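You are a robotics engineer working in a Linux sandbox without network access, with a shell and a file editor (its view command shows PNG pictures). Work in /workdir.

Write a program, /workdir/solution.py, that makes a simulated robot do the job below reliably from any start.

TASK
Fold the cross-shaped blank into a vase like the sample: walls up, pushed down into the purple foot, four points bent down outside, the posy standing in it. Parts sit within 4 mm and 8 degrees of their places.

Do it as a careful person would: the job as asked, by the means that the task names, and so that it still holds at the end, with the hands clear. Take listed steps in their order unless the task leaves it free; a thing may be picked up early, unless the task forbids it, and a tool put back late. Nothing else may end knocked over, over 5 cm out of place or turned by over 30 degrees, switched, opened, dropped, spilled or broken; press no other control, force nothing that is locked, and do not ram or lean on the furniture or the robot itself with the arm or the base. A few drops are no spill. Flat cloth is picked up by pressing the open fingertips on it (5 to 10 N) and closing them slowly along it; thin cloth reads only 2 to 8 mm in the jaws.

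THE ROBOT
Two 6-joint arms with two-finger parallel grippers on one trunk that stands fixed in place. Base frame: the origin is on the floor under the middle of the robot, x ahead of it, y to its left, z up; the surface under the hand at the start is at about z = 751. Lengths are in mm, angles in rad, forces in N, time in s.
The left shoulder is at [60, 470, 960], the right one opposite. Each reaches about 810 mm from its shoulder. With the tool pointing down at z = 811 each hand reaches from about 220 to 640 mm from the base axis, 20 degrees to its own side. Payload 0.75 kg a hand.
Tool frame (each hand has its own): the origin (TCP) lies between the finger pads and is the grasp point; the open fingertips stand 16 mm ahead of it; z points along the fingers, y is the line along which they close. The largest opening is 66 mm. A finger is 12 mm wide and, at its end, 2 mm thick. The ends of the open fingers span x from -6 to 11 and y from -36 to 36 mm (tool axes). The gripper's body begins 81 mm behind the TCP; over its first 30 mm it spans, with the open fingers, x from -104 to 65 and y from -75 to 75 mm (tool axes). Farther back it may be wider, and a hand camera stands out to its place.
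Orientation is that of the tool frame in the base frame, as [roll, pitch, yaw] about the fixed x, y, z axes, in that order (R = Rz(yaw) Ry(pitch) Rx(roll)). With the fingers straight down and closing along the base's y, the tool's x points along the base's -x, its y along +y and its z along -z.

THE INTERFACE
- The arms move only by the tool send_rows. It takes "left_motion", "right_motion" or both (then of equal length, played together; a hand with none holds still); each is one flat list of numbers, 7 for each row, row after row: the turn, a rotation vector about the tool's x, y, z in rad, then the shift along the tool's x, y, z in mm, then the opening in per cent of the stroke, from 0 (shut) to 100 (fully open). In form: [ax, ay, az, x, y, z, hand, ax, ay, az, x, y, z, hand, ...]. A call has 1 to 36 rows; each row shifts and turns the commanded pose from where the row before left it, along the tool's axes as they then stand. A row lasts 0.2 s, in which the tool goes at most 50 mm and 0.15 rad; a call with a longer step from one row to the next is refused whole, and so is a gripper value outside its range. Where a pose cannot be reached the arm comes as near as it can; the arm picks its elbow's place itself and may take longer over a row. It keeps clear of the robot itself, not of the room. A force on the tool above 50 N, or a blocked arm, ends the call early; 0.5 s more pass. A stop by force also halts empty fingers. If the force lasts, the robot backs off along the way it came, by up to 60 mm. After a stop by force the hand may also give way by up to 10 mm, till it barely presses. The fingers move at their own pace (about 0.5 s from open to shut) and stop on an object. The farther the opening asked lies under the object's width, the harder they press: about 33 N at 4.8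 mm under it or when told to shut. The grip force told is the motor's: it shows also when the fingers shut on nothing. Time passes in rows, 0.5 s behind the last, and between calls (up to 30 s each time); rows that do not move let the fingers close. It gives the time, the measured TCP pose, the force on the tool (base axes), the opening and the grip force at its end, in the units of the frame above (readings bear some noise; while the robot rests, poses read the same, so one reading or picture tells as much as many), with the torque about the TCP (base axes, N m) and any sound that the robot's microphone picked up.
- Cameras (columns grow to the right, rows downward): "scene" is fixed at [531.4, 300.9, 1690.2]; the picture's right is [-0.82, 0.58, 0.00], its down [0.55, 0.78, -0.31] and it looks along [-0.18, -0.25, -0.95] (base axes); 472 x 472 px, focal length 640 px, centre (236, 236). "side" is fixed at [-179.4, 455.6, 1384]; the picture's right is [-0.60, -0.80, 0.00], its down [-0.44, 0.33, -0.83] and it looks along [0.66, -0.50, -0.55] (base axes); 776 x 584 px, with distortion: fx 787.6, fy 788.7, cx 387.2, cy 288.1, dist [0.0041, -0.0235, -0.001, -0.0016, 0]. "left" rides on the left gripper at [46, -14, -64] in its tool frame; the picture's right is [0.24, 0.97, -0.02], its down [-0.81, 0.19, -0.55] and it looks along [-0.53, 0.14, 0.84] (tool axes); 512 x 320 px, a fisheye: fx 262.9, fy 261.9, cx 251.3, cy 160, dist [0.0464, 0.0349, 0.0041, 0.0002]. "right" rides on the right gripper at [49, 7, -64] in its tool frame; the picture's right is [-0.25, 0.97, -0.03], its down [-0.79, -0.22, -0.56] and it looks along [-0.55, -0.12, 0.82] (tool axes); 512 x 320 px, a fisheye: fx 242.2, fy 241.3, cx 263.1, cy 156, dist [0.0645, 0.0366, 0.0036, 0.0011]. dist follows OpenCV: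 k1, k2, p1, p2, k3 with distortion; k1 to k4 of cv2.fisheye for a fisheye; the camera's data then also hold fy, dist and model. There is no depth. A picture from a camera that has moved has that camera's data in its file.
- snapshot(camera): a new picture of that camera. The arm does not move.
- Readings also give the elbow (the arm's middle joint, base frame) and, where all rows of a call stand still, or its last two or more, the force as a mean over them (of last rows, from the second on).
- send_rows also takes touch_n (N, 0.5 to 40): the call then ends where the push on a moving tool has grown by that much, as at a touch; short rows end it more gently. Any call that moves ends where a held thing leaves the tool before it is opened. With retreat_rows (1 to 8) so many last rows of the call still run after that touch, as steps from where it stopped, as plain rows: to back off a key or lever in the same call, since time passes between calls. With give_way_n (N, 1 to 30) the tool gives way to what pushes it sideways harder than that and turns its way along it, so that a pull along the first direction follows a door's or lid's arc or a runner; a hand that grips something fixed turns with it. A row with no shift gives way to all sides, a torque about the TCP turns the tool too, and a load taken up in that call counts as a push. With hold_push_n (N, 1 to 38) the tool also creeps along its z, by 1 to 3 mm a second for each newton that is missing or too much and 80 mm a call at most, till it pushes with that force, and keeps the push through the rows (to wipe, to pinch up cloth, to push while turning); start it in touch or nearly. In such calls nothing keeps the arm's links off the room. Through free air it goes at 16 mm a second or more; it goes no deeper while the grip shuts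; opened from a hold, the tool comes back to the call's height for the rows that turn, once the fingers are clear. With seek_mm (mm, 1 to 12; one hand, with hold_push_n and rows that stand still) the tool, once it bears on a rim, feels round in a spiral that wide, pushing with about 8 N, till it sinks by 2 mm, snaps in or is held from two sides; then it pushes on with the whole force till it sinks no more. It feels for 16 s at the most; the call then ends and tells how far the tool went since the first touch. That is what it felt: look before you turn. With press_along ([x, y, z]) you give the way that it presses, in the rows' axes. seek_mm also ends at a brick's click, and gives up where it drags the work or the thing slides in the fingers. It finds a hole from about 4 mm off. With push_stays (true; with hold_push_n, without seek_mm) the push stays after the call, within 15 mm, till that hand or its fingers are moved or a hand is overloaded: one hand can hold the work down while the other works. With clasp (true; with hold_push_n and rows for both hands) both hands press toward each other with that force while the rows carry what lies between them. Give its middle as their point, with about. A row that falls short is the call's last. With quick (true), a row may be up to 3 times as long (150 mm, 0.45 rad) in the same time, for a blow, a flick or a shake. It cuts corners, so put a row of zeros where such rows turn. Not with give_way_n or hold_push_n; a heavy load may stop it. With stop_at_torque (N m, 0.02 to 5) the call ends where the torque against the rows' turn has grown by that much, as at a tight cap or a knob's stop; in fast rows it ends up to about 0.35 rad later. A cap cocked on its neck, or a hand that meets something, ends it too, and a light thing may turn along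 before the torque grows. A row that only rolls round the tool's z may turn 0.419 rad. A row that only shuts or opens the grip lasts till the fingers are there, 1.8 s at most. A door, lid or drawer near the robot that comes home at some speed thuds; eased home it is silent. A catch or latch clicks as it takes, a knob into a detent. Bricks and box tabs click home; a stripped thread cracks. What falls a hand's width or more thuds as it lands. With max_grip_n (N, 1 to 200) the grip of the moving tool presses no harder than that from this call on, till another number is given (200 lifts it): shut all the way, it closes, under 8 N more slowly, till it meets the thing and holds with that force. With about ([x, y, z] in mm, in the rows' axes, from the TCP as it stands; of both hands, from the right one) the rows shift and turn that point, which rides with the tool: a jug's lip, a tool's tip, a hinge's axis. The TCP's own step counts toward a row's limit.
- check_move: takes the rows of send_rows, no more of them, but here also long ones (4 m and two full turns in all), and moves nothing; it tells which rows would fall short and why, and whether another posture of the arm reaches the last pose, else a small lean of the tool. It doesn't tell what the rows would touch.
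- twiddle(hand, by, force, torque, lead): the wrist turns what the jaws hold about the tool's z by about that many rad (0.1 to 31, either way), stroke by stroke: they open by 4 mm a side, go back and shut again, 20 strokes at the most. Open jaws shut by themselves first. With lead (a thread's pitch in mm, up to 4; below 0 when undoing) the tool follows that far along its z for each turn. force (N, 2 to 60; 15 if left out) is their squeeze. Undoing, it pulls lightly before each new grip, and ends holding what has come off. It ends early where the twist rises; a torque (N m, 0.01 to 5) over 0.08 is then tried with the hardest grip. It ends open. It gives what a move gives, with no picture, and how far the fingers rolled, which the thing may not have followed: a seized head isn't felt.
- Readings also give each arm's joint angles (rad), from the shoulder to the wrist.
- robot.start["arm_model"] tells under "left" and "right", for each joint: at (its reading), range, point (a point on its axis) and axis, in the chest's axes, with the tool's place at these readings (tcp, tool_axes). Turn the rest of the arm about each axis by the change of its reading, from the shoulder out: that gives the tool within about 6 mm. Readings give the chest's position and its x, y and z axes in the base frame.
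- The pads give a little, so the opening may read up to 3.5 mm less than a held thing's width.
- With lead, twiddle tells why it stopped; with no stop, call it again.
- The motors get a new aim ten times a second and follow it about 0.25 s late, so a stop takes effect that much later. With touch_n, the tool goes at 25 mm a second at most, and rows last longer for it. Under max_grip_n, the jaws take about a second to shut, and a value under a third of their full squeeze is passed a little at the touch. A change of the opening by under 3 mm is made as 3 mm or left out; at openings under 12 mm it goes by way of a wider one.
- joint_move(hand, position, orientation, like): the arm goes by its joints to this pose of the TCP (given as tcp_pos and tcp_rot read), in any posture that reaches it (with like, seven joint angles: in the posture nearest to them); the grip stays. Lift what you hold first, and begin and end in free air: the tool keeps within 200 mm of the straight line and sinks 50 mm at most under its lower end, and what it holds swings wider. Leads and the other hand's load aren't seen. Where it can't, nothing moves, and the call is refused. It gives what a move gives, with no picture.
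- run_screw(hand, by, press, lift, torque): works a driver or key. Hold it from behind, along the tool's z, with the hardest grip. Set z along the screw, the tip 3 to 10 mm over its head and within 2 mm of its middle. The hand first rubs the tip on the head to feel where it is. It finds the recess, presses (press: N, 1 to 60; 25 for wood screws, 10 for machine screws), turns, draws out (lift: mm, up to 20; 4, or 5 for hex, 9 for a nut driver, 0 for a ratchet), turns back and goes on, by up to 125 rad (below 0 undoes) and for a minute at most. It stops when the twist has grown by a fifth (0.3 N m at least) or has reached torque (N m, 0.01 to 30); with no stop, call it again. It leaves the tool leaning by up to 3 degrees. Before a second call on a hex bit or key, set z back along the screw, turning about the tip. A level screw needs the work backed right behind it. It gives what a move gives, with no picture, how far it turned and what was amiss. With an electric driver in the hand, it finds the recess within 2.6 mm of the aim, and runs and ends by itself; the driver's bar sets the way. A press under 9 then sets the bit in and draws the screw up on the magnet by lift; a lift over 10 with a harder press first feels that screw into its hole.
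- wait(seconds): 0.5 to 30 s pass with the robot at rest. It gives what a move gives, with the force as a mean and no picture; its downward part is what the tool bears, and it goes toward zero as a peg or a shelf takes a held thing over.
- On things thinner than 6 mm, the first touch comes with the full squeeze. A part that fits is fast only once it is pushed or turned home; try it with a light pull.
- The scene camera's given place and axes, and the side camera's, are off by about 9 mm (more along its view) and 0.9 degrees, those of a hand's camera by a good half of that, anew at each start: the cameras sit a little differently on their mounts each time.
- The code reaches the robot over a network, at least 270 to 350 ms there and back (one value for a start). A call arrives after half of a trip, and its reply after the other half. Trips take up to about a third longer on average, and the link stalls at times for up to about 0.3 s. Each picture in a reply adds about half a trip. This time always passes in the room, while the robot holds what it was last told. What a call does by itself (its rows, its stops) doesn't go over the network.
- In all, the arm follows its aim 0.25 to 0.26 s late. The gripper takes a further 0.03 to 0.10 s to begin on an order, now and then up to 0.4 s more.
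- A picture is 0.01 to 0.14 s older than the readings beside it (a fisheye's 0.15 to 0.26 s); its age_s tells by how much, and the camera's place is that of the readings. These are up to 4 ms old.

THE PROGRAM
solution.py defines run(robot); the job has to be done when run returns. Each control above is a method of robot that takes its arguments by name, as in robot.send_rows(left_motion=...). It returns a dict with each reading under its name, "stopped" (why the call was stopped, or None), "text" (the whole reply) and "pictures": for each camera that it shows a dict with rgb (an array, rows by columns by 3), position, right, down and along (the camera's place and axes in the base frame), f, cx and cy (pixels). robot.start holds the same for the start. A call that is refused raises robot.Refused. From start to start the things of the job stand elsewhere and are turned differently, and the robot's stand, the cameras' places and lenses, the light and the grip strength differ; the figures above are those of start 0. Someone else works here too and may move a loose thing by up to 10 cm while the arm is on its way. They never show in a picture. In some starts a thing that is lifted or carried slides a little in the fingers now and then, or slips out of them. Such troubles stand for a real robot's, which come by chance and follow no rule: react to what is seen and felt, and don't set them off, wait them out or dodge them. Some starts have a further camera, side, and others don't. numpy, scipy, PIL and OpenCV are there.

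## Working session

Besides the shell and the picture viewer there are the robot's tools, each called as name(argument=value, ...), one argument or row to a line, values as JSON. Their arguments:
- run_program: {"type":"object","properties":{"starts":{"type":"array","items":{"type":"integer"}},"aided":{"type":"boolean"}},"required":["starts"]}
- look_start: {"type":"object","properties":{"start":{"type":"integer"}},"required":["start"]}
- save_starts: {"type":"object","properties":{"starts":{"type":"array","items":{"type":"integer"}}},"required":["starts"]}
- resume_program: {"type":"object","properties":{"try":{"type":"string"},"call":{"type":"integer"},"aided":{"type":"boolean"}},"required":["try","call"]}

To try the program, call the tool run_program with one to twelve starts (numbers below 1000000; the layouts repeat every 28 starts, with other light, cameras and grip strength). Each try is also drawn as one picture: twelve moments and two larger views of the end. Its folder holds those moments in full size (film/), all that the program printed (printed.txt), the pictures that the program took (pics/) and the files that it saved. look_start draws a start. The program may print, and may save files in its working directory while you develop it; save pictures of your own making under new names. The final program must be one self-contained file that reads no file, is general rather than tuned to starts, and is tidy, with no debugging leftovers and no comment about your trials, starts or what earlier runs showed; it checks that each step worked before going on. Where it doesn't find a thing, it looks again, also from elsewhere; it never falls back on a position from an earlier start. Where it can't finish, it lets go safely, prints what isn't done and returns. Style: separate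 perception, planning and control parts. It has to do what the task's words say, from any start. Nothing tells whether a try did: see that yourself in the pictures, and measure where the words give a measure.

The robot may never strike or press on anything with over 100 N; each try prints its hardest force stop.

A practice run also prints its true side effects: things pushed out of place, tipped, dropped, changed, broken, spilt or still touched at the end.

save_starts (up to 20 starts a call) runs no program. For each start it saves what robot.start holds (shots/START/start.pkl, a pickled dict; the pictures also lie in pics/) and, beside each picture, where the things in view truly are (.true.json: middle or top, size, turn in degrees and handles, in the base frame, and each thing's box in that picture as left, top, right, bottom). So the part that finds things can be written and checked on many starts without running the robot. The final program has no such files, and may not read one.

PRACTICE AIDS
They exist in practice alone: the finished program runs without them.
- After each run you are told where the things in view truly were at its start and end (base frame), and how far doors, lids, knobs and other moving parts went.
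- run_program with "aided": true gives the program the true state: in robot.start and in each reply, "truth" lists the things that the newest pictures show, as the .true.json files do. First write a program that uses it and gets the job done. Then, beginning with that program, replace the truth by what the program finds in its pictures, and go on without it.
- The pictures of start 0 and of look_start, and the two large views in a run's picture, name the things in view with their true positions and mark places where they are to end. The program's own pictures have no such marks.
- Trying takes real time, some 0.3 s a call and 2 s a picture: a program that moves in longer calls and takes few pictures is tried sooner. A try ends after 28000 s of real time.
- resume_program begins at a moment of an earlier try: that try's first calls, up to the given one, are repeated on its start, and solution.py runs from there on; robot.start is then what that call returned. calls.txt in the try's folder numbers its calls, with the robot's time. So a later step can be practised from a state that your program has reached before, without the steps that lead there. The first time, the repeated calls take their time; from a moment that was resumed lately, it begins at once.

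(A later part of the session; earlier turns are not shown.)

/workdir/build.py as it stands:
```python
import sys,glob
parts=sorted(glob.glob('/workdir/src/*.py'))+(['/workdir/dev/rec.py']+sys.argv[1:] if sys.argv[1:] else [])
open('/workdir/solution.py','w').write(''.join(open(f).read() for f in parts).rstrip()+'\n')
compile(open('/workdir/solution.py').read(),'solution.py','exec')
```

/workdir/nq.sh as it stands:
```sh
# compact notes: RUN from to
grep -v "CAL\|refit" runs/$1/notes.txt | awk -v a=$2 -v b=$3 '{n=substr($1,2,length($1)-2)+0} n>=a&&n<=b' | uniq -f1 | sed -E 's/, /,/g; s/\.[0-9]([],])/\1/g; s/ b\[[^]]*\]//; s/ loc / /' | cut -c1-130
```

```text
truly, parts that move: blossom vase blank front wall turns from 90 (shut) to 0 (open) degrees: -0.1 at the start, -0.6 to 102.1 on the way, 89.4 at the end; blossom vase blank left wall turns from 90 (shut) to 0 (open) degrees: -0.2 at the start, -0.2 to 105.7 on the way, 89.1 at the end; blossom vase blank front point turns from -122 (shut) to 0 (open) degrees: -0 at the start, -178 to -0 on the way, -107.3 at the end; blossom vase blank left point turns from -122 (shut) to 0 (open) degrees: -0 at the start, -178 to -0 on the way, -107.4 at the end; blossom vase blank right wall turns from 90 (shut) to 0 (open) degrees: -0.2 at the start, -0.9 to 104.2 on the way, 88.1 at the end; blossom vase blank back wall turns from 90 (shut) to 0 (open) degrees: -0.1 at the start, -0.1 to 105 on the way, 87.9 at the end; blossom vase blank right point turns from -122 (shut) to 0 (open) degrees: -0 at the start, -178 to -0 on the way, -107.4 at the end; blossom vase blank back point turns from -122 (shut) to 0 (open) degrees: -0 at the start, -178 to -0 on the way, -107.4 at the end
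The vase is finished.

start 154024: the program ran to its end; ended at 1641 s after 630 calls; force stops 0; side effects: vase blank right is still touched; vase blank left is still touched; vase blank left point is still touched; picture: runs/038_start154024/film.png
truly, at the start (base frame, mm): purple vase foot middle [334.0, -35.0, 767.0], turned 145.0 degrees; blossom vase blank middle [333.0, 141.0, 779.0], turned 111.0 degrees; paper posy middle [337.0, -160.0, 834.0], turned -151.0 degrees; blossom vase blank left wall middle [356.0, 82.0, 779.0], turned to -0.2 degrees (shut 90.0, open 0.0); blossom vase blank left point middle [373.0, 37.0, 779.0], turned to -0.0 degrees (shut -122.0, open 0.0); blossom vase blank back wall middle [275.0, 118.0, 779.0], turned to -0.1 degrees (shut 90.0, open 0.0); blossom vase blank front wall middle [392.0, 163.0, 779.0], turned to -0.1 degrees (shut 90.0, open 0.0); blossom vase blank back point middle [230.0, 101.0, 779.0], turned to -0.0 degrees (shut -122.0, open 0.0); blossom vase blank right wall middle [311.0, 200.0, 779.0], turned to -0.2 degrees (shut 90.0, open 0.0); sample vase middle [438.0, -243.0, 846.0], turned -82.0 degrees; blossom vase blank front point middle [437.0, 180.0, 779.0], turned to -0.0 degrees (shut -122.0, open 0.0); folding board middle [352.0, -8.0, 759.0], turned -82.0 degrees; blossom vase blank right point middle [294.0, 245.0, 779.0], turned to -0.0 degrees (shut -122.0, open 0.0); cotton swab middle [607.0, 151.0, 780.0], turned -108.0 degrees; cotton swab middle [610.0, 151.0, 780.0], turned 10.0 degrees; cotton swab middle [613.0, 145.0, 780.0], turned -17.0 degrees
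truly, at the end (base frame, mm): purple vase foot middle [284.0, -477.0, 1042.0], turned 180.0 degrees; paper posy middle [314.0, -206.0, 834.0], turned -150.0 degrees; blossom vase blank back wall middle [312.0, -476.0, 1070.0], turned to 83.0 degrees (shut 90.0, open 0.0); blossom vase blank left wall middle [282.0, -450.0, 1068.0], turned to 90.4 degrees (shut 90.0, open 0.0); blossom vase blank front wall middle [258.0, -475.0, 1068.0], turned to 93.6 degrees (shut 90.0, open 0.0); blossom vase blank right wall middle [281.0, -504.0, 1070.0], turned to 85.5 degrees (shut 90.0, open 0.0); blossom vase blank front point middle [255.0, -474.0, 1116.0], turned to -16.4 degrees (shut -122.0, open 0.0); blossom vase blank left point middle [279.0, -447.0, 1116.0], turned to -8.9 degrees (shut -122.0, open 0.0); blossom vase blank back point middle [323.0, -474.0, 1115.0], turned to -46.8 degrees (shut -122.0, open 0.0); blossom vase blank right point middle [279.0, -512.0, 1116.0], turned to -28.6 degrees (shut -122.0, open 0.0); sample vase middle [438.0, -243.0, 846.0], turned -82.0 degrees; wooden plaque middle [525.0, -446.0, 742.0], turned -79.0 degrees; red origami paper middle [534.0, 426.0, 741.0], its own corners [[449.0, 490.0, 741.0], [471.0, 342.0, 744.0], [619.0, 363.0, 741.0], [598.0, 511.0, 744.0]], 100% lying open; crumpled green paper ball middle [527.0, 317.0, 753.0], turned -108.0 degrees; bone folder middle [536.0, -328.0, 744.0], turned 177.0 degrees
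truly, parts that move: blossom vase blank left wall turns from 90 (shut) to 0 (open) degrees: -0.2 at the start, -0.4 to 104.4 on the way, 90.4 at the end; blossom vase blank left point turns from -122 (shut) to 0 (open) degrees: -0 at the start, -11 to 3.7 on the way, -8.9 at the end; blossom vase blank back wall turns from 90 (shut) to 0 (open) degrees: -0.1 at the start, -0.2 to 103.3 on the way, 83 at the end; blossom vase blank front wall turns from 90 (shut) to 0 (open) degrees: -0.1 at the start, -0.3 to 103.6 on the way, 93.6 at the end; blossom vase blank back point turns from -122 (shut) to 0 (open) degrees: -0 at the start, -85.5 to -0 on the way, -46.8 at the end; blossom vase blank right wall turns from 90 (shut) to 0 (open) degrees: -0.2 at the start, -0.8 to 104.5 on the way, 85.5 at the end; blossom vase blank front point turns from -122 (shut) to 0 (open) degrees: -0 at the start, -33.9 to -0 on the way, -16.4 at the end; blossom vase blank right point turns from -122 (shut) to 0 (open) degrees: -0 at the start, -62.9 to -0 on the way, -28.6 at the end
Setback: the blank was not found.
Setback: something was moved.
Setback: something was moved.
Setback: something was moved.
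Setback: something was moved.
Setback: the right hand is held up.
Setback: the foot was not found.
Setback: the blank was not found.
Setback: the blank was not found.
Setback: the blank was not found.
Not done: blank set in the foot; blank pushed down; four points bent down; posy standing in the vase.

start 168027: the program ran to its end; ended at 988 s after 382 calls; force stops 0; side effects: none; picture: runs/038_start168027/film.png
truly, at the start (base frame, mm): purple vase foot middle [320.0, -67.0, 780.0], turned 4.0 degrees; blossom vase blank middle [381.0, 153.0, 792.0], turned 66.0 degrees; paper posy middle [578.0, -75.0, 782.0], turned 82.0 degrees; sample vase middle [406.0, -244.0, 859.0], turned -95.0 degrees; blossom vase blank left point middle [335.0, 51.0, 792.0], turned to -0.0 degrees (shut -122.0, open 0.0); folding board middle [374.0, 5.0, 772.0], turned -95.0 degrees; blossom vase blank left wall middle [355.0, 95.0, 792.0], turned to -0.2 degrees (shut 90.0, open 0.0); blossom vase blank back point middle [280.0, 198.0, 792.0], turned to -0.0 degrees (shut -122.0, open 0.0); blossom vase blank back wall middle [323.0, 179.0, 792.0], turned to -0.1 degrees (shut 90.0, open 0.0); blossom vase blank right wall middle [407.0, 210.0, 792.0], turned to -0.1 degrees (shut 90.0, open 0.0); blossom vase blank front wall middle [438.0, 127.0, 792.0], turned to -0.1 degrees (shut 90.0, open 0.0); blossom vase blank front point middle [482.0, 107.0, 792.0], turned to -0.0 degrees (shut -122.0, open 0.0); blossom vase blank right point middle [426.0, 254.0, 792.0], turned to -0.0 degrees (shut -122.0, open 0.0); cotton swab middle [623.0, -23.0, 793.0], turned -105.0 degrees; cotton swab middle [625.0, -22.0, 793.0], turned 16.0 degrees; cotton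 swab middle [624.0, -15.0, 793.0], turned 12.0 degrees
truly, at the end (base frame, mm): purple vase foot middle [329.0, -64.0, 780.0], turned 3.0 degrees; paper posy middle [334.0, -66.0, 853.0], turned 93.0 degrees; wooden plaque middle [458.0, -567.0, 755.0], turned -95.0 degrees; sample vase middle [406.0, -244.0, 859.0], turned -95.0 degrees; bone folder middle [569.0, -472.0, 756.0], turned 9.0 degrees; blossom vase blank front point middle [331.0, -104.0, 837.0], turned to -107.4 degrees (shut -122.0, open 0.0); ink pad lid middle [524.0, -685.0, 769.0], turned to -0.0 degrees (shut 0.0, open 120.0)
truly, parts that move: blossom vase blank left point turns from -122 (shut) to 0 (open) degrees: -0 at the start, -178 to -0 on the way, -107.5 at the end; blossom vase blank left wall turns from 90 (shut) to 0 (open) degrees: -0.2 at the start, -1.6 to 101.7 on the way, 87.8 at the end; blossom vase blank back point turns from -122 (shut) to 0 (open) degrees: -0 at the start, -178 to -0 on the way, -107.4 at the end; blossom vase blank back wall turns from 90 (shut) to 0 (open) degrees: -0.1 at the start, -0.7 to 105 on the way, 88.8 at the end; blossom vase blank right wall turns from 90 (shut) to 0 (open) degrees: -0.1 at the start, -0.1 to 104.6 on the way, 89.5 at the end; blossom vase blank front wall turns from 90 (shut) to 0 (open) degrees: -0.1 at the start, -0.8 to 100.5 on the way, 88.5 at the end; blossom vase blank front point turns from -122 (shut) to 0 (open) degrees: -0 at the start, -178 to -0 on the way, -107.4 at the end; blossom vase blank right point turns from -122 (shut) to 0 (open) degrees: -0 at the start, -178 to -0 on the way, -107.5 at the end
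The vase is finished.
```

View /workdir/runs/038_start154024/film.png

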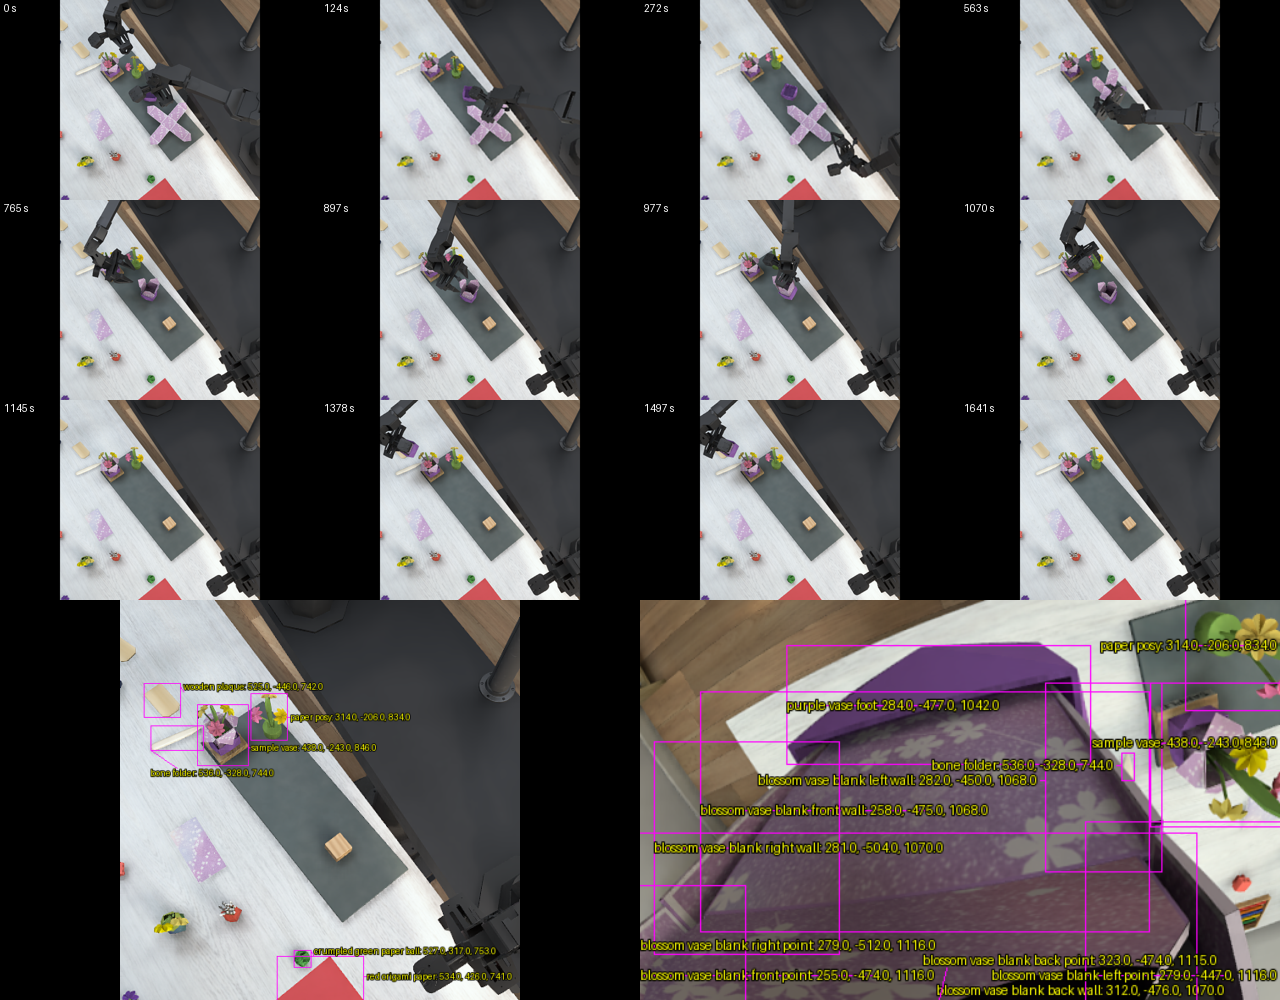

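```bash
cd /workdir && python build.py dev/full.py && head -5 runs/038_start154024/calls.txt && ls runs/038_start154024/pics runs/038_start126019/pics
```

```text
1 3.8 s send_rows
2 7.2 s send_rows
3 7.5 s snapshot
4 8.1 s snapshot
5 9.1 s snapshot
runs/038_start126019/pics:
000_left.json
000_left.png
000_right.json
000_right.png
000_scene.json
000_scene.png
000_side.json
000_side.png
004_scene.json
004_scene.png
005_side.json
005_side.png
006_scene.json
006_scene.png
007_side.json
007_side.png
009_left.json
009_left.png
013_left.json
013_left.png
017_left.json
017_left.png
022_right.json
022_right.png
026_right.json
026_right.png
032_right.json
032_right.png
035_right.json
035_right.png
037_right.json
037_right.png
043_right.json
043_right.png
047_right.json
047_right.png
051_left.json
051_left.png
054_left.json
054_left.png
057_left.json
057_left.png
061_left.json
061_left.png
066_left.json
066_left.png
067_scene.json
067_scene.png
068_side.json
068_side.png
071_left.json
071_left.png
072_scene.json
072_scene.png
073_side.json
073_side.png
083_left.json
083_left.png
085_left.json
085_left.png
086_scene.json
086_scene.png
087_side.json
087_side.png
091_left.json
091_left.png
092_scene.json
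092_scene.png
093_side.json
093_side.png
096_left.json
096_left.png
097_scene.json
097_scene.png
098_side.json
098_side.png
108_left.json
108_left.png
110_left.json
110_left.png
111_scene.json
111_scene.png
112_side.json
112_side.png
115_left.json
115_left.png
116_scene.json
116_scene.png
117_side.json
117_side.png
120_left.json
120_left.png
121_scene.json
121_scene.png
122_side.json
122_side.png
131_left.json
131_left.png
134_left.json
134_left.png
135_scene.json
135_scene.png
136_side.json
136_side.png
141_left.json
141_left.png
142_scene.json
142_scene.png
143_side.json
143_side.png
146_left.json
146_left.png
147_scene.json
147_scene.png
148_side.json
148_side.png
157_left.json
157_left.png
159_left.json
159_left.png
160_scene.json
160_scene.png
161_side.json
161_side.png
167_right.json
167_right.png
168_scene.json
168_scene.png
169_side.json
169_side.png
177_right.json
177_right.png
178_scene.json
178_scene.png
179_side.json
179_side.png
191_right.json
191_right.png
194_right.json
194_right.png
195_scene.json
195_scene.png
196_side.json
196_side.png
200_right.json
200_right.png
201_scene.json
201_scene.png
202_side.json
202_side.png
207_right.json
207_right.png
208_scene.json
208_scene.png
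209_side.json
209_side.png
222_right.json
222_right.png
225_right.json
225_right.png
226_scene.json
226_scene.png
227_side.json
227_side.png
230_left.json
230_left.png
231_scene.json
231_scene.png
232_side.json
232_side.png
239_left.json
239_left.png
240_scene.json
240_scene.png
241_side.json
241_side.png
252_left.json
252_left.png
254_left.json
254_left.png
255_scene.json
255_scene.png
256_side.json
256_side.png
263_right.json
263_right.png
264_scene.json
264_scene.png
265_side.json
265_side.png
284_right.json
284_right.png
289_right.json
289_right.png
294_right.json
294_right.png
297_right.json
297_right.png
298_scene.json
298_scene.png
299_side.json
299_side.png
302_right.json
302_right.png
305_right.json
305_right.png
306_scene.json
306_scene.png
307_side.json
307_side.png
311_left.json
311_left.png
312_scene.json
312_scene.png
313_side.json
313_side.png
319_left.json
319_left.png
320_scene.json
320_scene.png
321_side.json
321_side.png
327_scene.json
327_scene.png
328_side.json
328_side.png
332_right.json
332_right.png
334_right.json
334_right.png
335_scene.json
335_scene.png
336_side.json
336_side.png
339_left.json
339_left.png
340_scene.json
340_scene.png
341_side.json
341_side.png
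347_left.json
347_left.png
348_scene.json
348_scene.png
349_side.json
349_side.png
359_left.json
359_left.png
361_left.json
361_left.png
362_scene.json
362_scene.png
363_side.json
363_side.png
365_left.json
365_left.png
367_left.json
367_left.png
368_scene.json
368_scene.png
369_side.json
369_side.png
373_right.json
373_right.png
374_scene.json
374_scene.png
375_side.json
375_side.png
400_right.json
400_right.png
405_right.json
405_right.png
407_right.json
407_right.png
411_right.json
411_right.png
413_right.json
413_right.png
417_right.json
417_right.png
421_right.json
421_right.png
424_right.json
424_right.png
425_scene.json
425_scene.png
426_side.json
426_side.png
428_scene.json
428_scene.png
429_side.json
429_side.png
432_left.json
432_left.png
435_left.json
435_left.png
438_left.json
438_left.png
442_right.json
442_right.png
445_right.json
445_right.png
450_right.json
450_right.png
453_scene.json
453_scene.png
454_side.json
454_side.png
457_right.json
457_right.png
459_right.json
459_right.png
460_scene.json
460_scene.png
461_side.json
461_side.png
467_right.json
467_right.png
468_scene.json
468_scene.png
469_side.json
469_side.png
477_scene.json
477_scene.png
478_side.json
478_side.png
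482_right.json
482_right.png
485_right.json
485_right.png
486_scene.json
486_scene.png
487_side.json
487_side.png
489_scene.json
489_scene.png
490_side.json
490_side.png
492_left.json
492_left.png
495_left.json
495_left.png
497_left.json
497_left.png
501_right.json
501_right.png
505_right.json
505_right.png
511_right.json
511_right.png
512_scene.json
512_scene.png
513_side.json
513_side.png
517_right.json
517_right.png
520_right.json
520_right.png
521_scene.json
521_scene.png
522_side.json
522_side.png
524_scene.json
524_scene.png
525_side.json
525_side.png
527_left.json
527_left.png
529_left.json
529_left.png
531_left.json
531_left.png
536_right.json
536_right.png
539_right.json
539_right.png
542_right.json
542_right.png
545_scene.json
545_scene.png
546_side.json
546_side.png
551_right.json
551_right.png
554_right.json
554_right.png
555_scene.json
555_scene.png
556_side.json
556_side.png
558_scene.json
558_scene.png
559_side.json
559_side.png
561_left.json
561_left.png
564_left.json
564_left.png
566_left.json
566_left.png
570_right.json
570_right.png
573_right.json
573_right.png
576_right.json
576_right.png
579_scene.json
579_scene.png
580_side.json
580_side.png
585_right.json
585_right.png
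589_right.json
589_right.png
590_scene.json
590_scene.png
591_side.json
591_side.png
593_scene.json
593_scene.png
594_side.json
594_side.png
596_left.json
596_left.png
598_left.json
598_left.png
600_left.json
600_left.png
605_right.json
605_right.png
609_right.json
609_right.png
614_right.json
614_right.png
618_scene.json
618_scene.png
619_side.json
619_side.png

runs/038_start154024/pics:
000_left.json
000_left.png
000_right.json
000_right.png
000_scene.json
000_scene.png
000_side.json
000_side.png
004_scene.json
004_scene.png
005_side.json
005_side.png
006_scene.json
006_scene.png
007_side.json
007_side.png
009_left.json
009_left.png
014_left.json
014_left.png
017_left.json
017_left.png
023_right.json
023_right.png
026_right.json
026_right.png
031_right.json
031_right.png
035_right.json
035_right.png
038_right.json
038_right.png
041_right.json
041_right.png
044_right.json
044_right.png
050_left.json
050_left.png
052_left.json
052_left.png
055_left.json
055_left.png
059_left.json
059_left.png
063_right.json
063_right.png
064_scene.json
064_scene.png
065_side.json
065_side.png
076_right.json
076_right.png
077_scene.json
077_scene.png
078_side.json
078_side.png
092_right.json
092_right.png
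094_right.json
094_right.png
095_scene.json
095_scene.png
096_side.json
096_side.png
103_right.json
103_right.png
104_scene.json
104_scene.png
105_side.json
105_side.png
112_right.json
112_right.png
113_scene.json
113_scene.png
114_side.json
114_side.png
123_right.json
123_right.png
125_right.json
125_right.png
126_scene.json
126_scene.png
127_side.json
127_side.png
135_left.json
135_left.png
136_scene.json
136_scene.png
137_side.json
137_side.png
140_left.json
140_left.png
141_scene.json
141_scene.png
142_side.json
142_side.png
151_left.json
151_left.png
154_left.json
154_left.png
155_scene.json
155_scene.png
156_side.json
156_side.png
160_left.json
160_left.png
161_scene.json
161_scene.png
162_side.json
162_side.png
165_left.json
165_left.png
166_scene.json
166_scene.png
167_side.json
167_side.png
176_left.json
176_left.png
178_left.json
178_left.png
179_scene.json
179_scene.png
180_side.json
180_side.png
184_left.json
184_left.png
185_scene.json
185_scene.png
186_side.json
186_side.png
189_left.json
189_left.png
190_scene.json
190_scene.png
191_side.json
191_side.png
200_left.json
200_left.png
202_left.json
202_left.png
203_scene.json
203_scene.png
204_side.json
204_side.png
208_left.json
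208_left.png
209_scene.json
209_scene.png
210_side.json
210_side.png
213_left.json
213_left.png
214_scene.json
214_scene.png
215_side.json
215_side.png
224_left.json
224_left.png
226_left.json
226_left.png
227_scene.json
227_scene.png
228_side.json
228_side.png
231_left.json
231_left.png
232_scene.json
232_scene.png
233_side.json
233_side.png
241_left.json
241_left.png
242_scene.json
242_scene.png
243_side.json
243_side.png
258_left.json
258_left.png
261_left.json
261_left.png
262_scene.json
262_scene.png
263_side.json
263_side.png
267_right.json
267_right.png
268_scene.json
268_scene.png
269_side.json
269_side.png
290_right.json
290_right.png
295_right.json
295_right.png
300_right.json
300_right.png
303_right.json
303_right.png
304_scene.json
304_scene.png
305_side.json
305_side.png
308_scene.json
308_scene.png
309_side.json
309_side.png
311_left.json
311_left.png
313_left.json
313_left.png
316_left.json
316_left.png
319_right.json
319_right.png
323_right.json
323_right.png
327_right.json
327_right.png
328_scene.json
328_scene.png
329_side.json
329_side.png
335_right.json
335_right.png
338_right.json
338_right.png
339_scene.json
339_scene.png
340_side.json
340_side.png
343_right.json
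343_right.png
344_scene.json
344_scene.png
345_side.json
345_side.png
350_right.json
350_right.png
351_scene.json
351_scene.png
352_side.json
352_side.png
358_scene.json
358_scene.png
359_side.json
359_side.png
365_right.json
365_right.png
368_right.json
368_right.png
369_scene.json
369_scene.png
370_side.json
370_side.png
374_right.json
374_right.png
375_scene.json
375_scene.png
376_side.json
376_side.png
381_right.json
381_right.png
382_scene.json
382_scene.png
383_side.json
383_side.png
389_scene.json
389_scene.png
390_side.json
390_side.png
396_right.json
396_right.png
399_right.json
399_right.png
400_scene.json
400_scene.png
401_side.json
401_side.png
408_left.json
408_left.png
409_scene.json
409_scene.png
410_side.json
410_side.png
417_left.json
417_left.png
418_scene.json
418_scene.png
419_side.json
419_side.png
425_scene.json
425_scene.png
426_side.json
426_side.png
429_right.json
429_right.png
431_right.json
431_right.png
432_scene.json
432_scene.png
433_side.json
433_side.png
435_right.json
435_right.png
436_scene.json
436_scene.png
437_side.json
437_side.png
444_right.json
444_right.png
445_scene.json
445_scene.png
446_side.json
446_side.png
452_scene.json
452_scene.png
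453_side.json
453_side.png
457_right.json
457_right.png
459_right.json
459_right.png
460_scene.json
460_scene.png
461_side.json
461_side.png
463_right.json
463_right.png
464_scene.json
464_scene.png
465_side.json
465_side.png
487_right.json
487_right.png
491_right.json
491_right.png
495_right.json
495_right.png
497_right.json
497_right.png
498_scene.json
498_scene.png
499_side.json
499_side.png
501_right.json
501_right.png
502_scene.json
502_scene.png
503_side.json
503_side.png
515_scene.json
515_scene.png
516_side.json
516_side.png
520_right.json
520_right.png
523_right.json
523_right.png
524_scene.json
524_scene.png
525_side.json
525_side.png
528_scene.json
528_scene.png
529_side.json
529_side.png
532_left.json
532_left.png
535_left.json
535_left.png
538_left.json
538_left.png
542_right.json
542_right.png
545_right.json
545_right.png
548_right.json
548_right.png
549_scene.json
549_scene.png
550_side.json
550_side.png
555_right.json
555_right.png
558_right.json
558_right.png
559_scene.json
559_scene.png
560_side.json
560_side.png
562_scene.json
562_scene.png
563_side.json
563_side.png
565_left.json
565_left.png
568_left.json
568_left.png
571_left.json
571_left.png
576_right.json
576_right.png
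579_right.json
579_right.png
582_right.json
582_right.png
586_scene.json
586_scene.png
587_side.json
587_side.png
591_right.json
591_right.png
594_right.json
594_right.png
595_scene.json
595_scene.png
596_side.json
596_side.png
598_scene.json
598_scene.png
599_side.json
599_side.png
601_left.json
601_left.png
604_left.json
604_left.png
607_left.json
607_left.png
611_right.json
611_right.png
614_right.json
614_right.png
617_right.json
617_right.png
621_scene.json
621_scene.png
622_side.json
622_side.png
626_right.json
626_right.png
629_right.json
629_right.png
630_scene.json
630_scene.png
631_side.json
631_side.png
633_scene.json
633_scene.png
634_side.json
634_side.png
636_left.json
636_left.png
640_left.json
640_left.png
644_left.json
644_left.png
648_right.json
648_right.png
652_right.json
652_right.png
657_right.json
657_right.png
661_scene.json
661_scene.png
662_side.json
662_side.png
```

run_program(
  starts=[126019,154024,11016,42008],
  aided=true,
)

```text
start 126019: the program ran to its end; ended at 1646 s after 570 calls; force stops 0; side effects: vase blank front is still touched; vase blank front point is still touched; vase blank back is still touched; picture: runs/039_start126019/film.png
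truly, at the start (base frame, mm): purple vase foot middle [496.0, -31.0, 771.0], turned -62.0 degrees; blossom vase blank middle [381.0, 140.0, 783.0], turned 87.0 degrees; paper posy middle [348.0, -129.0, 839.0], turned -71.0 degrees; blossom vase blank right wall middle [384.0, 203.0, 783.0], turned to -0.2 degrees (shut 90.0, open 0.0); blossom vase blank right point middle [387.0, 251.0, 783.0], turned to -0.0 degrees (shut -122.0, open 0.0); blossom vase blank back wall middle [318.0, 144.0, 783.0], turned to -0.1 degrees (shut 90.0, open 0.0); blossom vase blank front wall middle [444.0, 137.0, 783.0], turned to -0.1 degrees (shut 90.0, open 0.0); blossom vase blank back point middle [270.0, 147.0, 783.0], turned to -0.0 degrees (shut -122.0, open 0.0); blossom vase blank left wall middle [377.0, 77.0, 783.0], turned to -0.2 degrees (shut 90.0, open 0.0); blossom vase blank front point middle [492.0, 134.0, 783.0], turned to -0.0 degrees (shut -122.0, open 0.0); blossom vase blank left point middle [374.0, 30.0, 783.0], turned to -0.0 degrees (shut -122.0, open 0.0); crumpled green paper ball middle [544.0, 142.0, 758.0], turned -39.0 degrees; sample vase middle [467.0, -251.0, 850.0], turned -85.0 degrees; folding board middle [395.0, -11.0, 764.0], turned -85.0 degrees; red origami paper middle [595.0, 348.0, 745.0], its own corners [[510.0, 412.0, 745.0], [530.0, 264.0, 748.0], [679.0, 283.0, 745.0], [659.0, 432.0, 748.0]], 100% lying open; red paper vase middle [666.0, 85.0, 765.0], turned -70.0 degrees
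truly, at the end (base frame, mm): purple vase foot middle [297.0, -477.0, 1062.0], turned 89.0 degrees; paper posy middle [340.0, -200.0, 839.0], turned -68.0 degrees; blossom vase blank back wall middle [298.0, -448.0, 1089.0], turned to 81.5 degrees (shut 90.0, open 0.0); blossom vase blank right wall middle [324.0, -480.0, 1087.0], turned to 89.5 degrees (shut 90.0, open 0.0); blossom vase blank front wall middle [297.0, -503.0, 1086.0], turned to 94.0 degrees (shut 90.0, open 0.0); blossom vase blank left wall middle [270.0, -479.0, 1088.0], turned to 87.6 degrees (shut 90.0, open 0.0); blossom vase blank right point middle [327.0, -483.0, 1135.0], turned to -7.6 degrees (shut -122.0, open 0.0); blossom vase blank front point middle [298.0, -509.0, 1133.0], turned to -31.9 degrees (shut -122.0, open 0.0); blossom vase blank back point middle [299.0, -439.0, 1135.0], turned to -30.9 degrees (shut -122.0, open 0.0); blossom vase blank left point middle [263.0, -482.0, 1134.0], turned to -31.7 degrees (shut -122.0, open 0.0); sample vase middle [467.0, -251.0, 850.0], turned -85.0 degrees; wooden plaque middle [578.0, -513.0, 747.0], turned -115.0 degrees; green origami paper middle [586.0, 553.0, 745.0], its own corners [[513.0, 629.0, 748.0], [510.0, 479.0, 745.0], [660.0, 476.0, 748.0], [663.0, 626.0, 745.0]], 100% lying open
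truly, parts that move: blossom vase blank right wall turns from 90 (shut) to 0 (open) degrees: -0.2 at the start, -1.3 to 108.2 on the way, 89.5 at the end; blossom vase blank right point turns from -122 (shut) to 0 (open) degrees: -0 at the start, -19.4 to -0 on the way, -7.6 at the end; blossom vase blank back wall turns from 90 (shut) to 0 (open) degrees: -0.1 at the start, -0.6 to 108.6 on the way, 81.5 at the end; blossom vase blank front wall turns from 90 (shut) to 0 (open) degrees: -0.1 at the start, -0.8 to 109.2 on the way, 94 at the end; blossom vase blank back point turns from -122 (shut) to 0 (open) degrees: -0 at the start, -56.8 to -0 on the way, -30.9 at the end; blossom vase blank left wall turns from 90 (shut) to 0 (open) degrees: -0.2 at the start, -1.5 to 108.5 on the way, 87.6 at the end; blossom vase blank front point turns from -122 (shut) to 0 (open) degrees: -0 at the start, -51.9 to -0 on the way, -31.9 at the end; blossom vase blank left point turns from -122 (shut) to 0 (open) degrees: -0 at the start, -59.3 to -0 on the way, -31.7 at the end
Setback: the blank was not found.
Setback: the right hand is held up.
Setback: the blank was not found.
Setback: the blank was not found.
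Setback: the blank was not found.
Setback: the blank was not found.
Not done: blank set in the foot; blank pushed down; four points bent down; posy standing in the vase.

start 154024: the program ran to its end; ended at 928 s after 379 calls; force stops 0; side effects: none; picture: runs/039_start154024/film.png
truly, at the start (base frame, mm): purple vase foot middle [334.0, -35.0, 767.0], turned 145.0 degrees; blossom vase blank middle [333.0, 141.0, 779.0], turned 111.0 degrees; paper posy middle [337.0, -160.0, 834.0], turned -151.0 degrees; blossom vase blank left wall middle [356.0, 82.0, 779.0], turned to -0.2 degrees (shut 90.0, open 0.0); blossom vase blank left point middle [373.0, 37.0, 779.0], turned to -0.0 degrees (shut -122.0, open 0.0); blossom vase blank back wall middle [275.0, 118.0, 779.0], turned to -0.1 degrees (shut 90.0, open 0.0); blossom vase blank front wall middle [392.0, 163.0, 779.0], turned to -0.1 degrees (shut 90.0, open 0.0); blossom vase blank back point middle [230.0, 101.0, 779.0], turned to -0.0 degrees (shut -122.0, open 0.0); blossom vase blank right wall middle [311.0, 200.0, 779.0], turned to -0.2 degrees (shut 90.0, open 0.0); sample vase middle [438.0, -243.0, 846.0], turned -82.0 degrees; blossom vase blank front point middle [437.0, 180.0, 779.0], turned to -0.0 degrees (shut -122.0, open 0.0); folding board middle [352.0, -8.0, 759.0], turned -82.0 degrees; blossom vase blank right point middle [294.0, 245.0, 779.0], turned to -0.0 degrees (shut -122.0, open 0.0); cotton swab middle [607.0, 151.0, 780.0], turned -108.0 degrees; cotton swab middle [610.0, 151.0, 780.0], turned 10.0 degrees; cotton swab middle [613.0, 145.0, 780.0], turned -17.0 degrees
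truly, at the end (base frame, mm): purple vase foot middle [351.0, -33.0, 767.0], turned 129.0 degrees; blossom vase blank middle [351.0, -33.0, 753.0], turned -141.0 degrees; paper posy middle [348.0, -25.0, 840.0], turned -140.0 degrees; sample vase middle [438.0, -244.0, 846.0], turned -82.0 degrees; wooden plaque middle [525.0, -446.0, 742.0], turned -79.0 degrees; red origami paper middle [534.0, 426.0, 741.0], its own corners [[449.0, 490.0, 741.0], [471.0, 342.0, 744.0], [619.0, 363.0, 741.0], [598.0, 511.0, 744.0]], 100% lying open; crumpled green paper ball middle [527.0, 317.0, 753.0], turned -108.0 degrees; bone folder middle [536.0, -328.0, 744.0], turned 177.0 degrees
truly, parts that move: blossom vase blank left wall turns from 90 (shut) to 0 (open) degrees: -0.2 at the start, -0.5 to 104.6 on the way, 88.2 at the end; blossom vase blank left point turns from -122 (shut) to 0 (open) degrees: -0 at the start, -178 to -0 on the way, -107.4 at the end; blossom vase blank back wall turns from 90 (shut) to 0 (open) degrees: -0.1 at the start, -0.7 to 106 on the way, 88.9 at the end; blossom vase blank front wall turns from 90 (shut) to 0 (open) degrees: -0.1 at the start, -0.4 to 105.4 on the way, 88.3 at the end; blossom vase blank back point turns from -122 (shut) to 0 (open) degrees: -0 at the start, -178 to -0 on the way, -107.4 at the end; blossom vase blank right wall turns from 90 (shut) to 0 (open) degrees: -0.2 at the start, -1 to 105.1 on the way, 89.1 at the end; blossom vase blank front point turns from -122 (shut) to 0 (open) degrees: -0 at the start, -178 to -0 on the way, -107.3 at the end; blossom vase blank right point turns from -122 (shut) to 0 (open) degrees: -0 at the start, -178 to -0 on the way, -107.5 at the end
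The vase is finished.

start 11016: the program ran to its end; ended at 1050 s after 425 calls; force stops 0; side effects: none; picture: runs/039_start11016/film.png
truly, at the start (base frame, mm): purple vase foot middle [463.0, -40.0, 770.0], turned -156.0 degrees; blossom vase blank middle [336.0, 124.0, 783.0], turned 104.0 degrees; paper posy middle [303.0, -183.0, 839.0], turned 178.0 degrees; sample vase middle [425.0, -265.0, 850.0], turned -85.0 degrees; blossom vase blank back wall middle [275.0, 108.0, 783.0], turned to -0.1 degrees (shut 90.0, open 0.0); blossom vase blank back point middle [229.0, 97.0, 783.0], turned to -0.0 degrees (shut -122.0, open 0.0); blossom vase blank left point middle [364.0, 16.0, 783.0], turned to -0.0 degrees (shut -122.0, open 0.0); folding board middle [353.0, -25.0, 764.0], turned -85.0 degrees; blossom vase blank left wall middle [352.0, 63.0, 783.0], turned to -0.2 degrees (shut 90.0, open 0.0); blossom vase blank right wall middle [321.0, 185.0, 783.0], turned to -0.2 degrees (shut 90.0, open 0.0); blossom vase blank right point middle [309.0, 231.0, 783.0], turned to -0.0 degrees (shut -122.0, open 0.0); blossom vase blank front wall middle [398.0, 139.0, 783.0], turned to -0.1 degrees (shut 90.0, open 0.0); blossom vase blank front point middle [444.0, 151.0, 783.0], turned to -0.0 degrees (shut -122.0, open 0.0); lilac blossom paper middle [638.0, -42.0, 746.0], its own corners [[667.0, 36.0, 745.0], [681.0, -114.0, 745.0], [681.0, -114.0, 745.0], [667.0, 36.0, 745.0]], 51% lying open; bone folder middle [567.0, -394.0, 748.0], turned 140.0 degrees; cotton swab middle [605.0, 157.0, 784.0], turned -94.0 degrees
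truly, at the end (base frame, mm): purple vase foot middle [418.0, -81.0, 771.0], turned -173.0 degrees; blossom vase blank middle [417.0, -81.0, 757.0], turned -173.0 degrees; paper posy middle [417.0, -75.0, 844.0], turned -171.0 degrees; sample vase middle [425.0, -274.0, 850.0], turned -85.0 degrees; wooden plaque middle [560.0, -485.0, 747.0], turned -26.0 degrees; red origami paper middle [541.0, 411.0, 745.0], its own corners [[454.0, 473.0, 745.0], [479.0, 325.0, 748.0], [627.0, 349.0, 745.0], [602.0, 497.0, 748.0]], 100% lying open; green origami paper middle [527.0, 615.0, 745.0], its own corners [[452.0, 690.0, 748.0], [452.0, 540.0, 745.0], [602.0, 541.0, 749.0], [601.0, 691.0, 745.0]], 100% lying open; bone folder middle [567.0, -394.0, 748.0], turned 140.0 degrees; blossom vase blank back point middle [422.0, -119.0, 828.0], turned to -107.4 degrees (shut -122.0, open 0.0); crumpled green paper ball middle [536.0, 298.0, 758.0], turned -85.0 degrees
truly, parts that move: blossom vase blank back wall turns from 90 (shut) to 0 (open) degrees: -0.1 at the start, -0.8 to 105.2 on the way, 88.8 at the end; blossom vase blank back point turns from -122 (shut) to 0 (open) degrees: -0 at the start, -178 to -0 on the way, -107.4 at the end; blossom vase blank left point turns from -122 (shut) to 0 (open) degrees: -0 at the start, -178 to -0 on the way, -107.4 at the end; blossom vase blank left wall turns from 90 (shut) to 0 (open) degrees: -0.2 at the start, -1 to 103.6 on the way, 87.9 at the end; blossom vase blank right wall turns from 90 (shut) to 0 (open) degrees: -0.2 at the start, -0.6 to 101.4 on the way, 89.4 at the end; blossom vase blank right point turns from -122 (shut) to 0 (open) degrees: -0 at the start, -178 to -0 on the way, -107.5 at the end;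 blossom vase blank front wall turns from 90 (shut) to 0 (open) degrees: -0.1 at the start, -0.7 to 105.5 on the way, 88.5 at the end; blossom vase blank front point turns from -122 (shut) to 0 (open) degrees: -0 at the start, -178 to -0 on the way, -107.4 at the end
Setback: the sample was not found.
The vase is finished.

start 42008: the program ran to its end; ended at 945 s after 391 calls; force stops 0; side effects: none; picture: runs/039_start42008/film.png
truly, at the start (base frame, mm): purple vase foot middle [480.0, -32.0, 774.0], turned 43.0 degrees; blossom vase blank middle [408.0, 168.0, 786.0], turned -82.0 degrees; paper posy middle [344.0, -146.0, 841.0], turned -139.0 degrees; blossom vase blank front wall middle [345.0, 160.0, 786.0], turned to -0.1 degrees (shut 90.0, open 0.0); blossom vase blank right wall middle [416.0, 106.0, 786.0], turned to -0.2 degrees (shut 90.0, open 0.0); sample vase middle [426.0, -232.0, 853.0], turned -94.0 degrees; blossom vase blank left wall middle [399.0, 231.0, 786.0], turned to -0.2 degrees (shut 90.0, open 0.0); blossom vase blank back wall middle [470.0, 177.0, 786.0], turned to -0.1 degrees (shut 90.0, open 0.0); blossom vase blank front point middle [298.0, 153.0, 786.0], turned to -0.0 degrees (shut -122.0, open 0.0); blossom vase blank right point middle [423.0, 58.0, 785.0], turned to -0.0 degrees (shut -122.0, open 0.0); blossom vase blank left point middle [393.0, 278.0, 785.0], turned to -0.0 degrees (shut -122.0, open 0.0); blossom vase blank back point middle [518.0, 183.0, 786.0], turned to -0.0 degrees (shut -122.0, open 0.0); folding board middle [392.0, 16.0, 766.0], turned -94.0 degrees; crumpled green paper ball middle [585.0, 256.0, 761.0], turned -106.0 degrees; bone folder middle [524.0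, -373.0, 750.0], turned -33.0 degrees; yellow paper flower middle [706.0, 127.0, 797.0], turned -136.0 degrees
truly, at the end (base frame, mm): purple vase foot middle [383.0, 50.0, 774.0], turned 55.0 degrees; blossom vase blank middle [383.0, 49.0, 760.0], turned 145.0 degrees; paper posy middle [379.0, 54.0, 846.0], turned -116.0 degrees; wooden plaque middle [487.0, -497.0, 749.0], turned -69.0 degrees; sample vase middle [426.0, -233.0, 853.0], turned -94.0 degrees; wooden plaque middle [468.0, -630.0, 749.0], turned -100.0 degrees; bone folder middle [524.0, -373.0, 750.0], turned -33.0 degrees
truly, parts that move: blossom vase blank front wall turns from 90 (shut) to 0 (open) degrees: -0.1 at the start, -0.9 to 104.8 on the way, 87.3 at the end; blossom vase blank right wall turns from 90 (shut) to 0 (open) degrees: -0.2 at the start, -1.2 to 102.9 on the way, 88 at the end; blossom vase blank left wall turns from 90 (shut) to 0 (open) degrees: -0.2 at the start, -0.4 to 102.3 on the way, 89.3 at the end; blossom vase blank back wall turns from 90 (shut) to 0 (open) degrees: -0.1 at the start, -0.1 to 104.1 on the way, 89.9 at the end; blossom vase blank front point turns from -122 (shut) to 0 (open) degrees: -0 at the start, -178 to -0 on the way, -107.4 at the end; blossom vase blank right point turns from -122 (shut) to 0 (open) degrees: -0 at the start, -178 to -0 on the way, -107.5 at the end; blossom vase blank left point turns from -122 (shut) to 0 (open) degrees: -0 at the start, -178 to -0 on the way, -107.5 at the end; blossom vase blank back point turns from -122 (shut) to 0 (open) degrees: -0 at the start, -178 to -0 on the way, -107.3 at the end
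The vase is finished.
```

```bash
cd /workdir && bash nq.sh 039_start126019 0 430
```

```text
[24] #0 0.89 sample [461,-250,749] y-176 t1.8 ERR [-6,3,-3] y-1 T0
[24] #1 0.97 foot [491,-30,747] y-152 t1.2 ERR [-3,0,-5] y0 T0
[24] #2 0.83 posy [349,-125,748] y-73 t0.5 ERR [-3,1,-4] y-2 T0
[45] cal board [395,-6,748] y4 t0.1 ERR [0,4,-4] y-1 T0
[45] cal blank [381,144,779] y-4 t0.2 ERR [0,4,-3] y-1 T0 B[0,0,0,0,0,0,0,0]
[45] cal foot [495,-27,749] y-152 t1.1 ERR [-0,3,-3] y0 T0
[45] cal posy [353,-122,749] y-72 t0.6 ERR [0,4,-4] y-1 T0
[52] AT left Fold [-1,28,122,-72,66,57]
[54] shut 0.3 19.6
[57] #3 0.96 blank [381,142,787] y-4 t14.9 ERR [-0,4,-2] y-0 T16 B[0,-1,0,0,0,0,0,0]
[69] #4 0.95 blank [383,150,780] y-79 t0.5 ERR [0,4,-2] y0 T0 B[0,59,-1,-2,0,0,0,0]
[74] AT left Fold [-1,21,139,-90,58,67]
[76] shut 0.3 19.3
[79] #5 0.92 blank [384,147,787] y-80 t13.6 ERR [-1,4,-3] y-1 T14 B[-1,59,1,-1,0,0,0,0]
[91] #6 0.91 blank [378,150,779] y-169 t0.1 ERR [-0,4,-3] y0 T0 B[0,59,62,-1,0,0,0,0]
[99] AT left Fold [-1,21,140,-91,58,68]
[101] shut 0.3 20.2
[104] #7 0.93 blank [380,148,786] y-169 t13.5 ERR [-0,3,-4] y-0 T14 B[-1,59,62,0,0,0,0,0]
[116] #8 0.94 blank [380,150,779] y101 t0.3 ERR [0,4,-3] y-0 T0 B[-1,58,62,62,0,0,0,0]
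[123] AT left Fold [-1,21,139,-90,58,67]
[125] shut 0.3 18.7
[128] #9 0.89 blank [380,149,787] y100 t15.7 ERR [-1,5,-2] y0 T16 B[-1,58,61,61,0,0,0,0]
[140] #10 0.91 blank [381,147,780] y100 t0.6 ERR [0,3,-2] y0 T0 B[63,58,61,61,0,0,0,0]
[148] AT right Carry [50,20,82,0,77,121]
[150] shut 3.8 19.9
[154] #11 0.79 posy [349,-199,804] y-76 t0.4 ERR [0,0,-5] y-3 T0
[170] #12 0.85 posy [346,-195,746] y-71 t0.5 ERR [1,3,-6] y-3 T0
[175] AT right Carry [48,48,61,1,50,20]
[180] shut 11.8 12.3
[184] #13 0.89 foot [350,-30,824] y-166 t3.1 ERR [1,2,1] y0 T4
[202] #14 0.99 foot [347,-30,748] y-165 t0.1 ERR [3,2,-4] y-0 T0
[208] AT left Carry [-27,4,121,-32,42,-16]
[213] shut 0.3 19.2
[217] #15 0.89 blank [342,-27,793] y104 t7.6 ERR [-0,4,-2] y0 T9 B[55,58,61,61,0,0,0,0]
[232] #16 0.98 foot [345,-28,748] y-166 t0.1 ERR [1,4,-4] y-1 T0
[232] #17 0.89 blank [345,-29,779] y105 t1.0 ERR [0,4,-3] y0 T1 B[63,58,60,64,0,0,0,0]
[239] AT right Press [58,37,63,0,80,-136]
[260] sunk [1,0,16]
[264] shut 0.0 15.1
[276] #18 1.00 foot [445,-107,748] y-92 t0.1 ERR [2,2,-4] y-1 T0
[276] #19 LOST 0.44 blank [445,-106,779] y179 t0.9 ERR [2,3,21] y-0 T2 B[88,90,90,88,6,31,33,28]
[276] MOVED posy [346,-195,746] y-71 t0.5 ERR [1,2,-6] y-3 T0
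[276] #20 0.79 posy [349,-194,749] y-65 t0.6 ERR [4,4,-3] y3 T0
[300] #21 LOST 0.42 blank [445,-106,779] y179 t0.9 ERR [2,3,21] y-0 T2 B[88,90,90,88,6,31,33,28]
[300] SETBACK the blank was not found
[304] MOVED blank [445,-106,779] y179 t0.9 ERR [2,3,21] y-0 T2 B[88,90,90,88,6,31,33,28]
[304] #22 0.52 blank [440,-106,785] y-172 t7.7 ERR [-2,3,27] y9 T2 B[88,90,90,88,6,31,33,28]
[314] #23 0.98 foot [443,-106,748] y-91 t0.0 ERR [0,3,-4] y-0 T0
[314] #24 0.52 blank [440,-104,773] y-169 t6.5 ERR [-2,5,15] y12 T2 B[88,90,90,88,6,31,33,28]
[322] #25 0.89 posy [345,-198,746] y-72 t0.6 ERR [1,-1,-6] y-4 T0
[322] MOVED blank [440,-104,773] y-169 t6.5 ERR [-2,5,15] y12 T2 B[88,90,90,88,6,31,33,28]
[322] #26 0.54 blank [440,-110,770] y-178 t3.5 ERR [-2,-0,12] y3 T2 B[88,90,90,88,6,31,33,28]
[330] #27 0.97 foot [442,-106,748] y-91 t0.0 ERR [-0,3,-4] y-0 T0
[330] #28 0.58 blank [445,-103,762] y-177 t5.4 ERR [2,6,4] y4 T2 B[88,90,90,88,6,31,33,28]
[330] MOVED posy [345,-198,746] y-72 t0.6 ERR [1,-1,-6] y-4 T0
[330] #29 0.85 posy [345,-193,749] y-71 t0.2 ERR [1,4,-3] y-3 T0
[338] #30 0.89 posy [345,-199,746] y-72 t0.6 ERR [1,-1,-7] y-4 T0
[338] MOVED blank [445,-103,762] y-177 t5.4 ERR [2,6,4] y4 T2 B[88,90,90,88,6,31,33,28]
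[338] #31 0.77 blank [444,-108,753] y179 t4.1 ERR [1,1,-4] y0 T2 B[88,90,90,88,6,31,33,28]
[346] #32 0.97 foot [443,-108,748] y-92 t0.0 ERR [0,1,-4] y-1 T0
[346] #33 0.85 blank [443,-108,754] y178 t2.5 ERR [0,1,-3] y-1 T2 B[88,90,90,88,6,31,33,28]
[359] AT right Carry [45,43,56,0,82,-133]
[363] shut 0.6 19.2
[367] #34 0.74 foot [346,-25,756] y-79 t1.8 ERR [-4,7,3] y0 T1
[383] #35 0.98 foot [353,-34,748] y-79 t0.1 ERR [0,1,-4] y-1 T0
[383] #36 0.80 blank [353,-34,757] y-169 t0.8 ERR [0,1,-2] y-1 T1 B[89,87,88,90,6,31,33,24]
[383] MOVED posy [345,-199,746] y-72 t0.6 ERR [1,-1,-7] y-4 T0
[383] #37 0.81 posy [344,-194,751] y-63 t0.2 ERR [0,2,-1] y5 T0
[391] #38 0.84 posy [342,-194,751] y-69 t0.6 ERR [-2,3,-1] y-1 T0
[399] AT right Press [56,38,66,0,77,-135]
[408] SETBACK the right hand is held up
[412] MOVED foot [353,-34,748] y-79 t0.1 ERR [3,1,-84] y1 T2
[412] #39 LOST 0.00 foot [353,-34,748] y-79 t0.1 ERR [3,1,-84] y1 T2
[412] MOVED blank [353,-34,757] y-169 t0.8 ERR [4,2,-80] y1 T2 B[89,89,88,88,8,44,32,26]
[412] #40 0.48 blank [668,-116,766] y96 t88.2 ERR [319,-79,-70] y-4 T2 B[88,89,89,88,26,8,44,32]
[425] #41 LOST 0.41 blank [668,-116,766] y96 t88.2 ERR [32,44,-105] y-22 T21 B[90,89,88,88,8,44,32,27]
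[425] MOVED foot [353,-34,748] y-79 t0.1 ERR [-277,126,-118] y-21 T22
[425] #42 LOST 0.13 foot [353,-34,748] y-79 t0.1 ERR [-277,126,-118] y-21 T22
```

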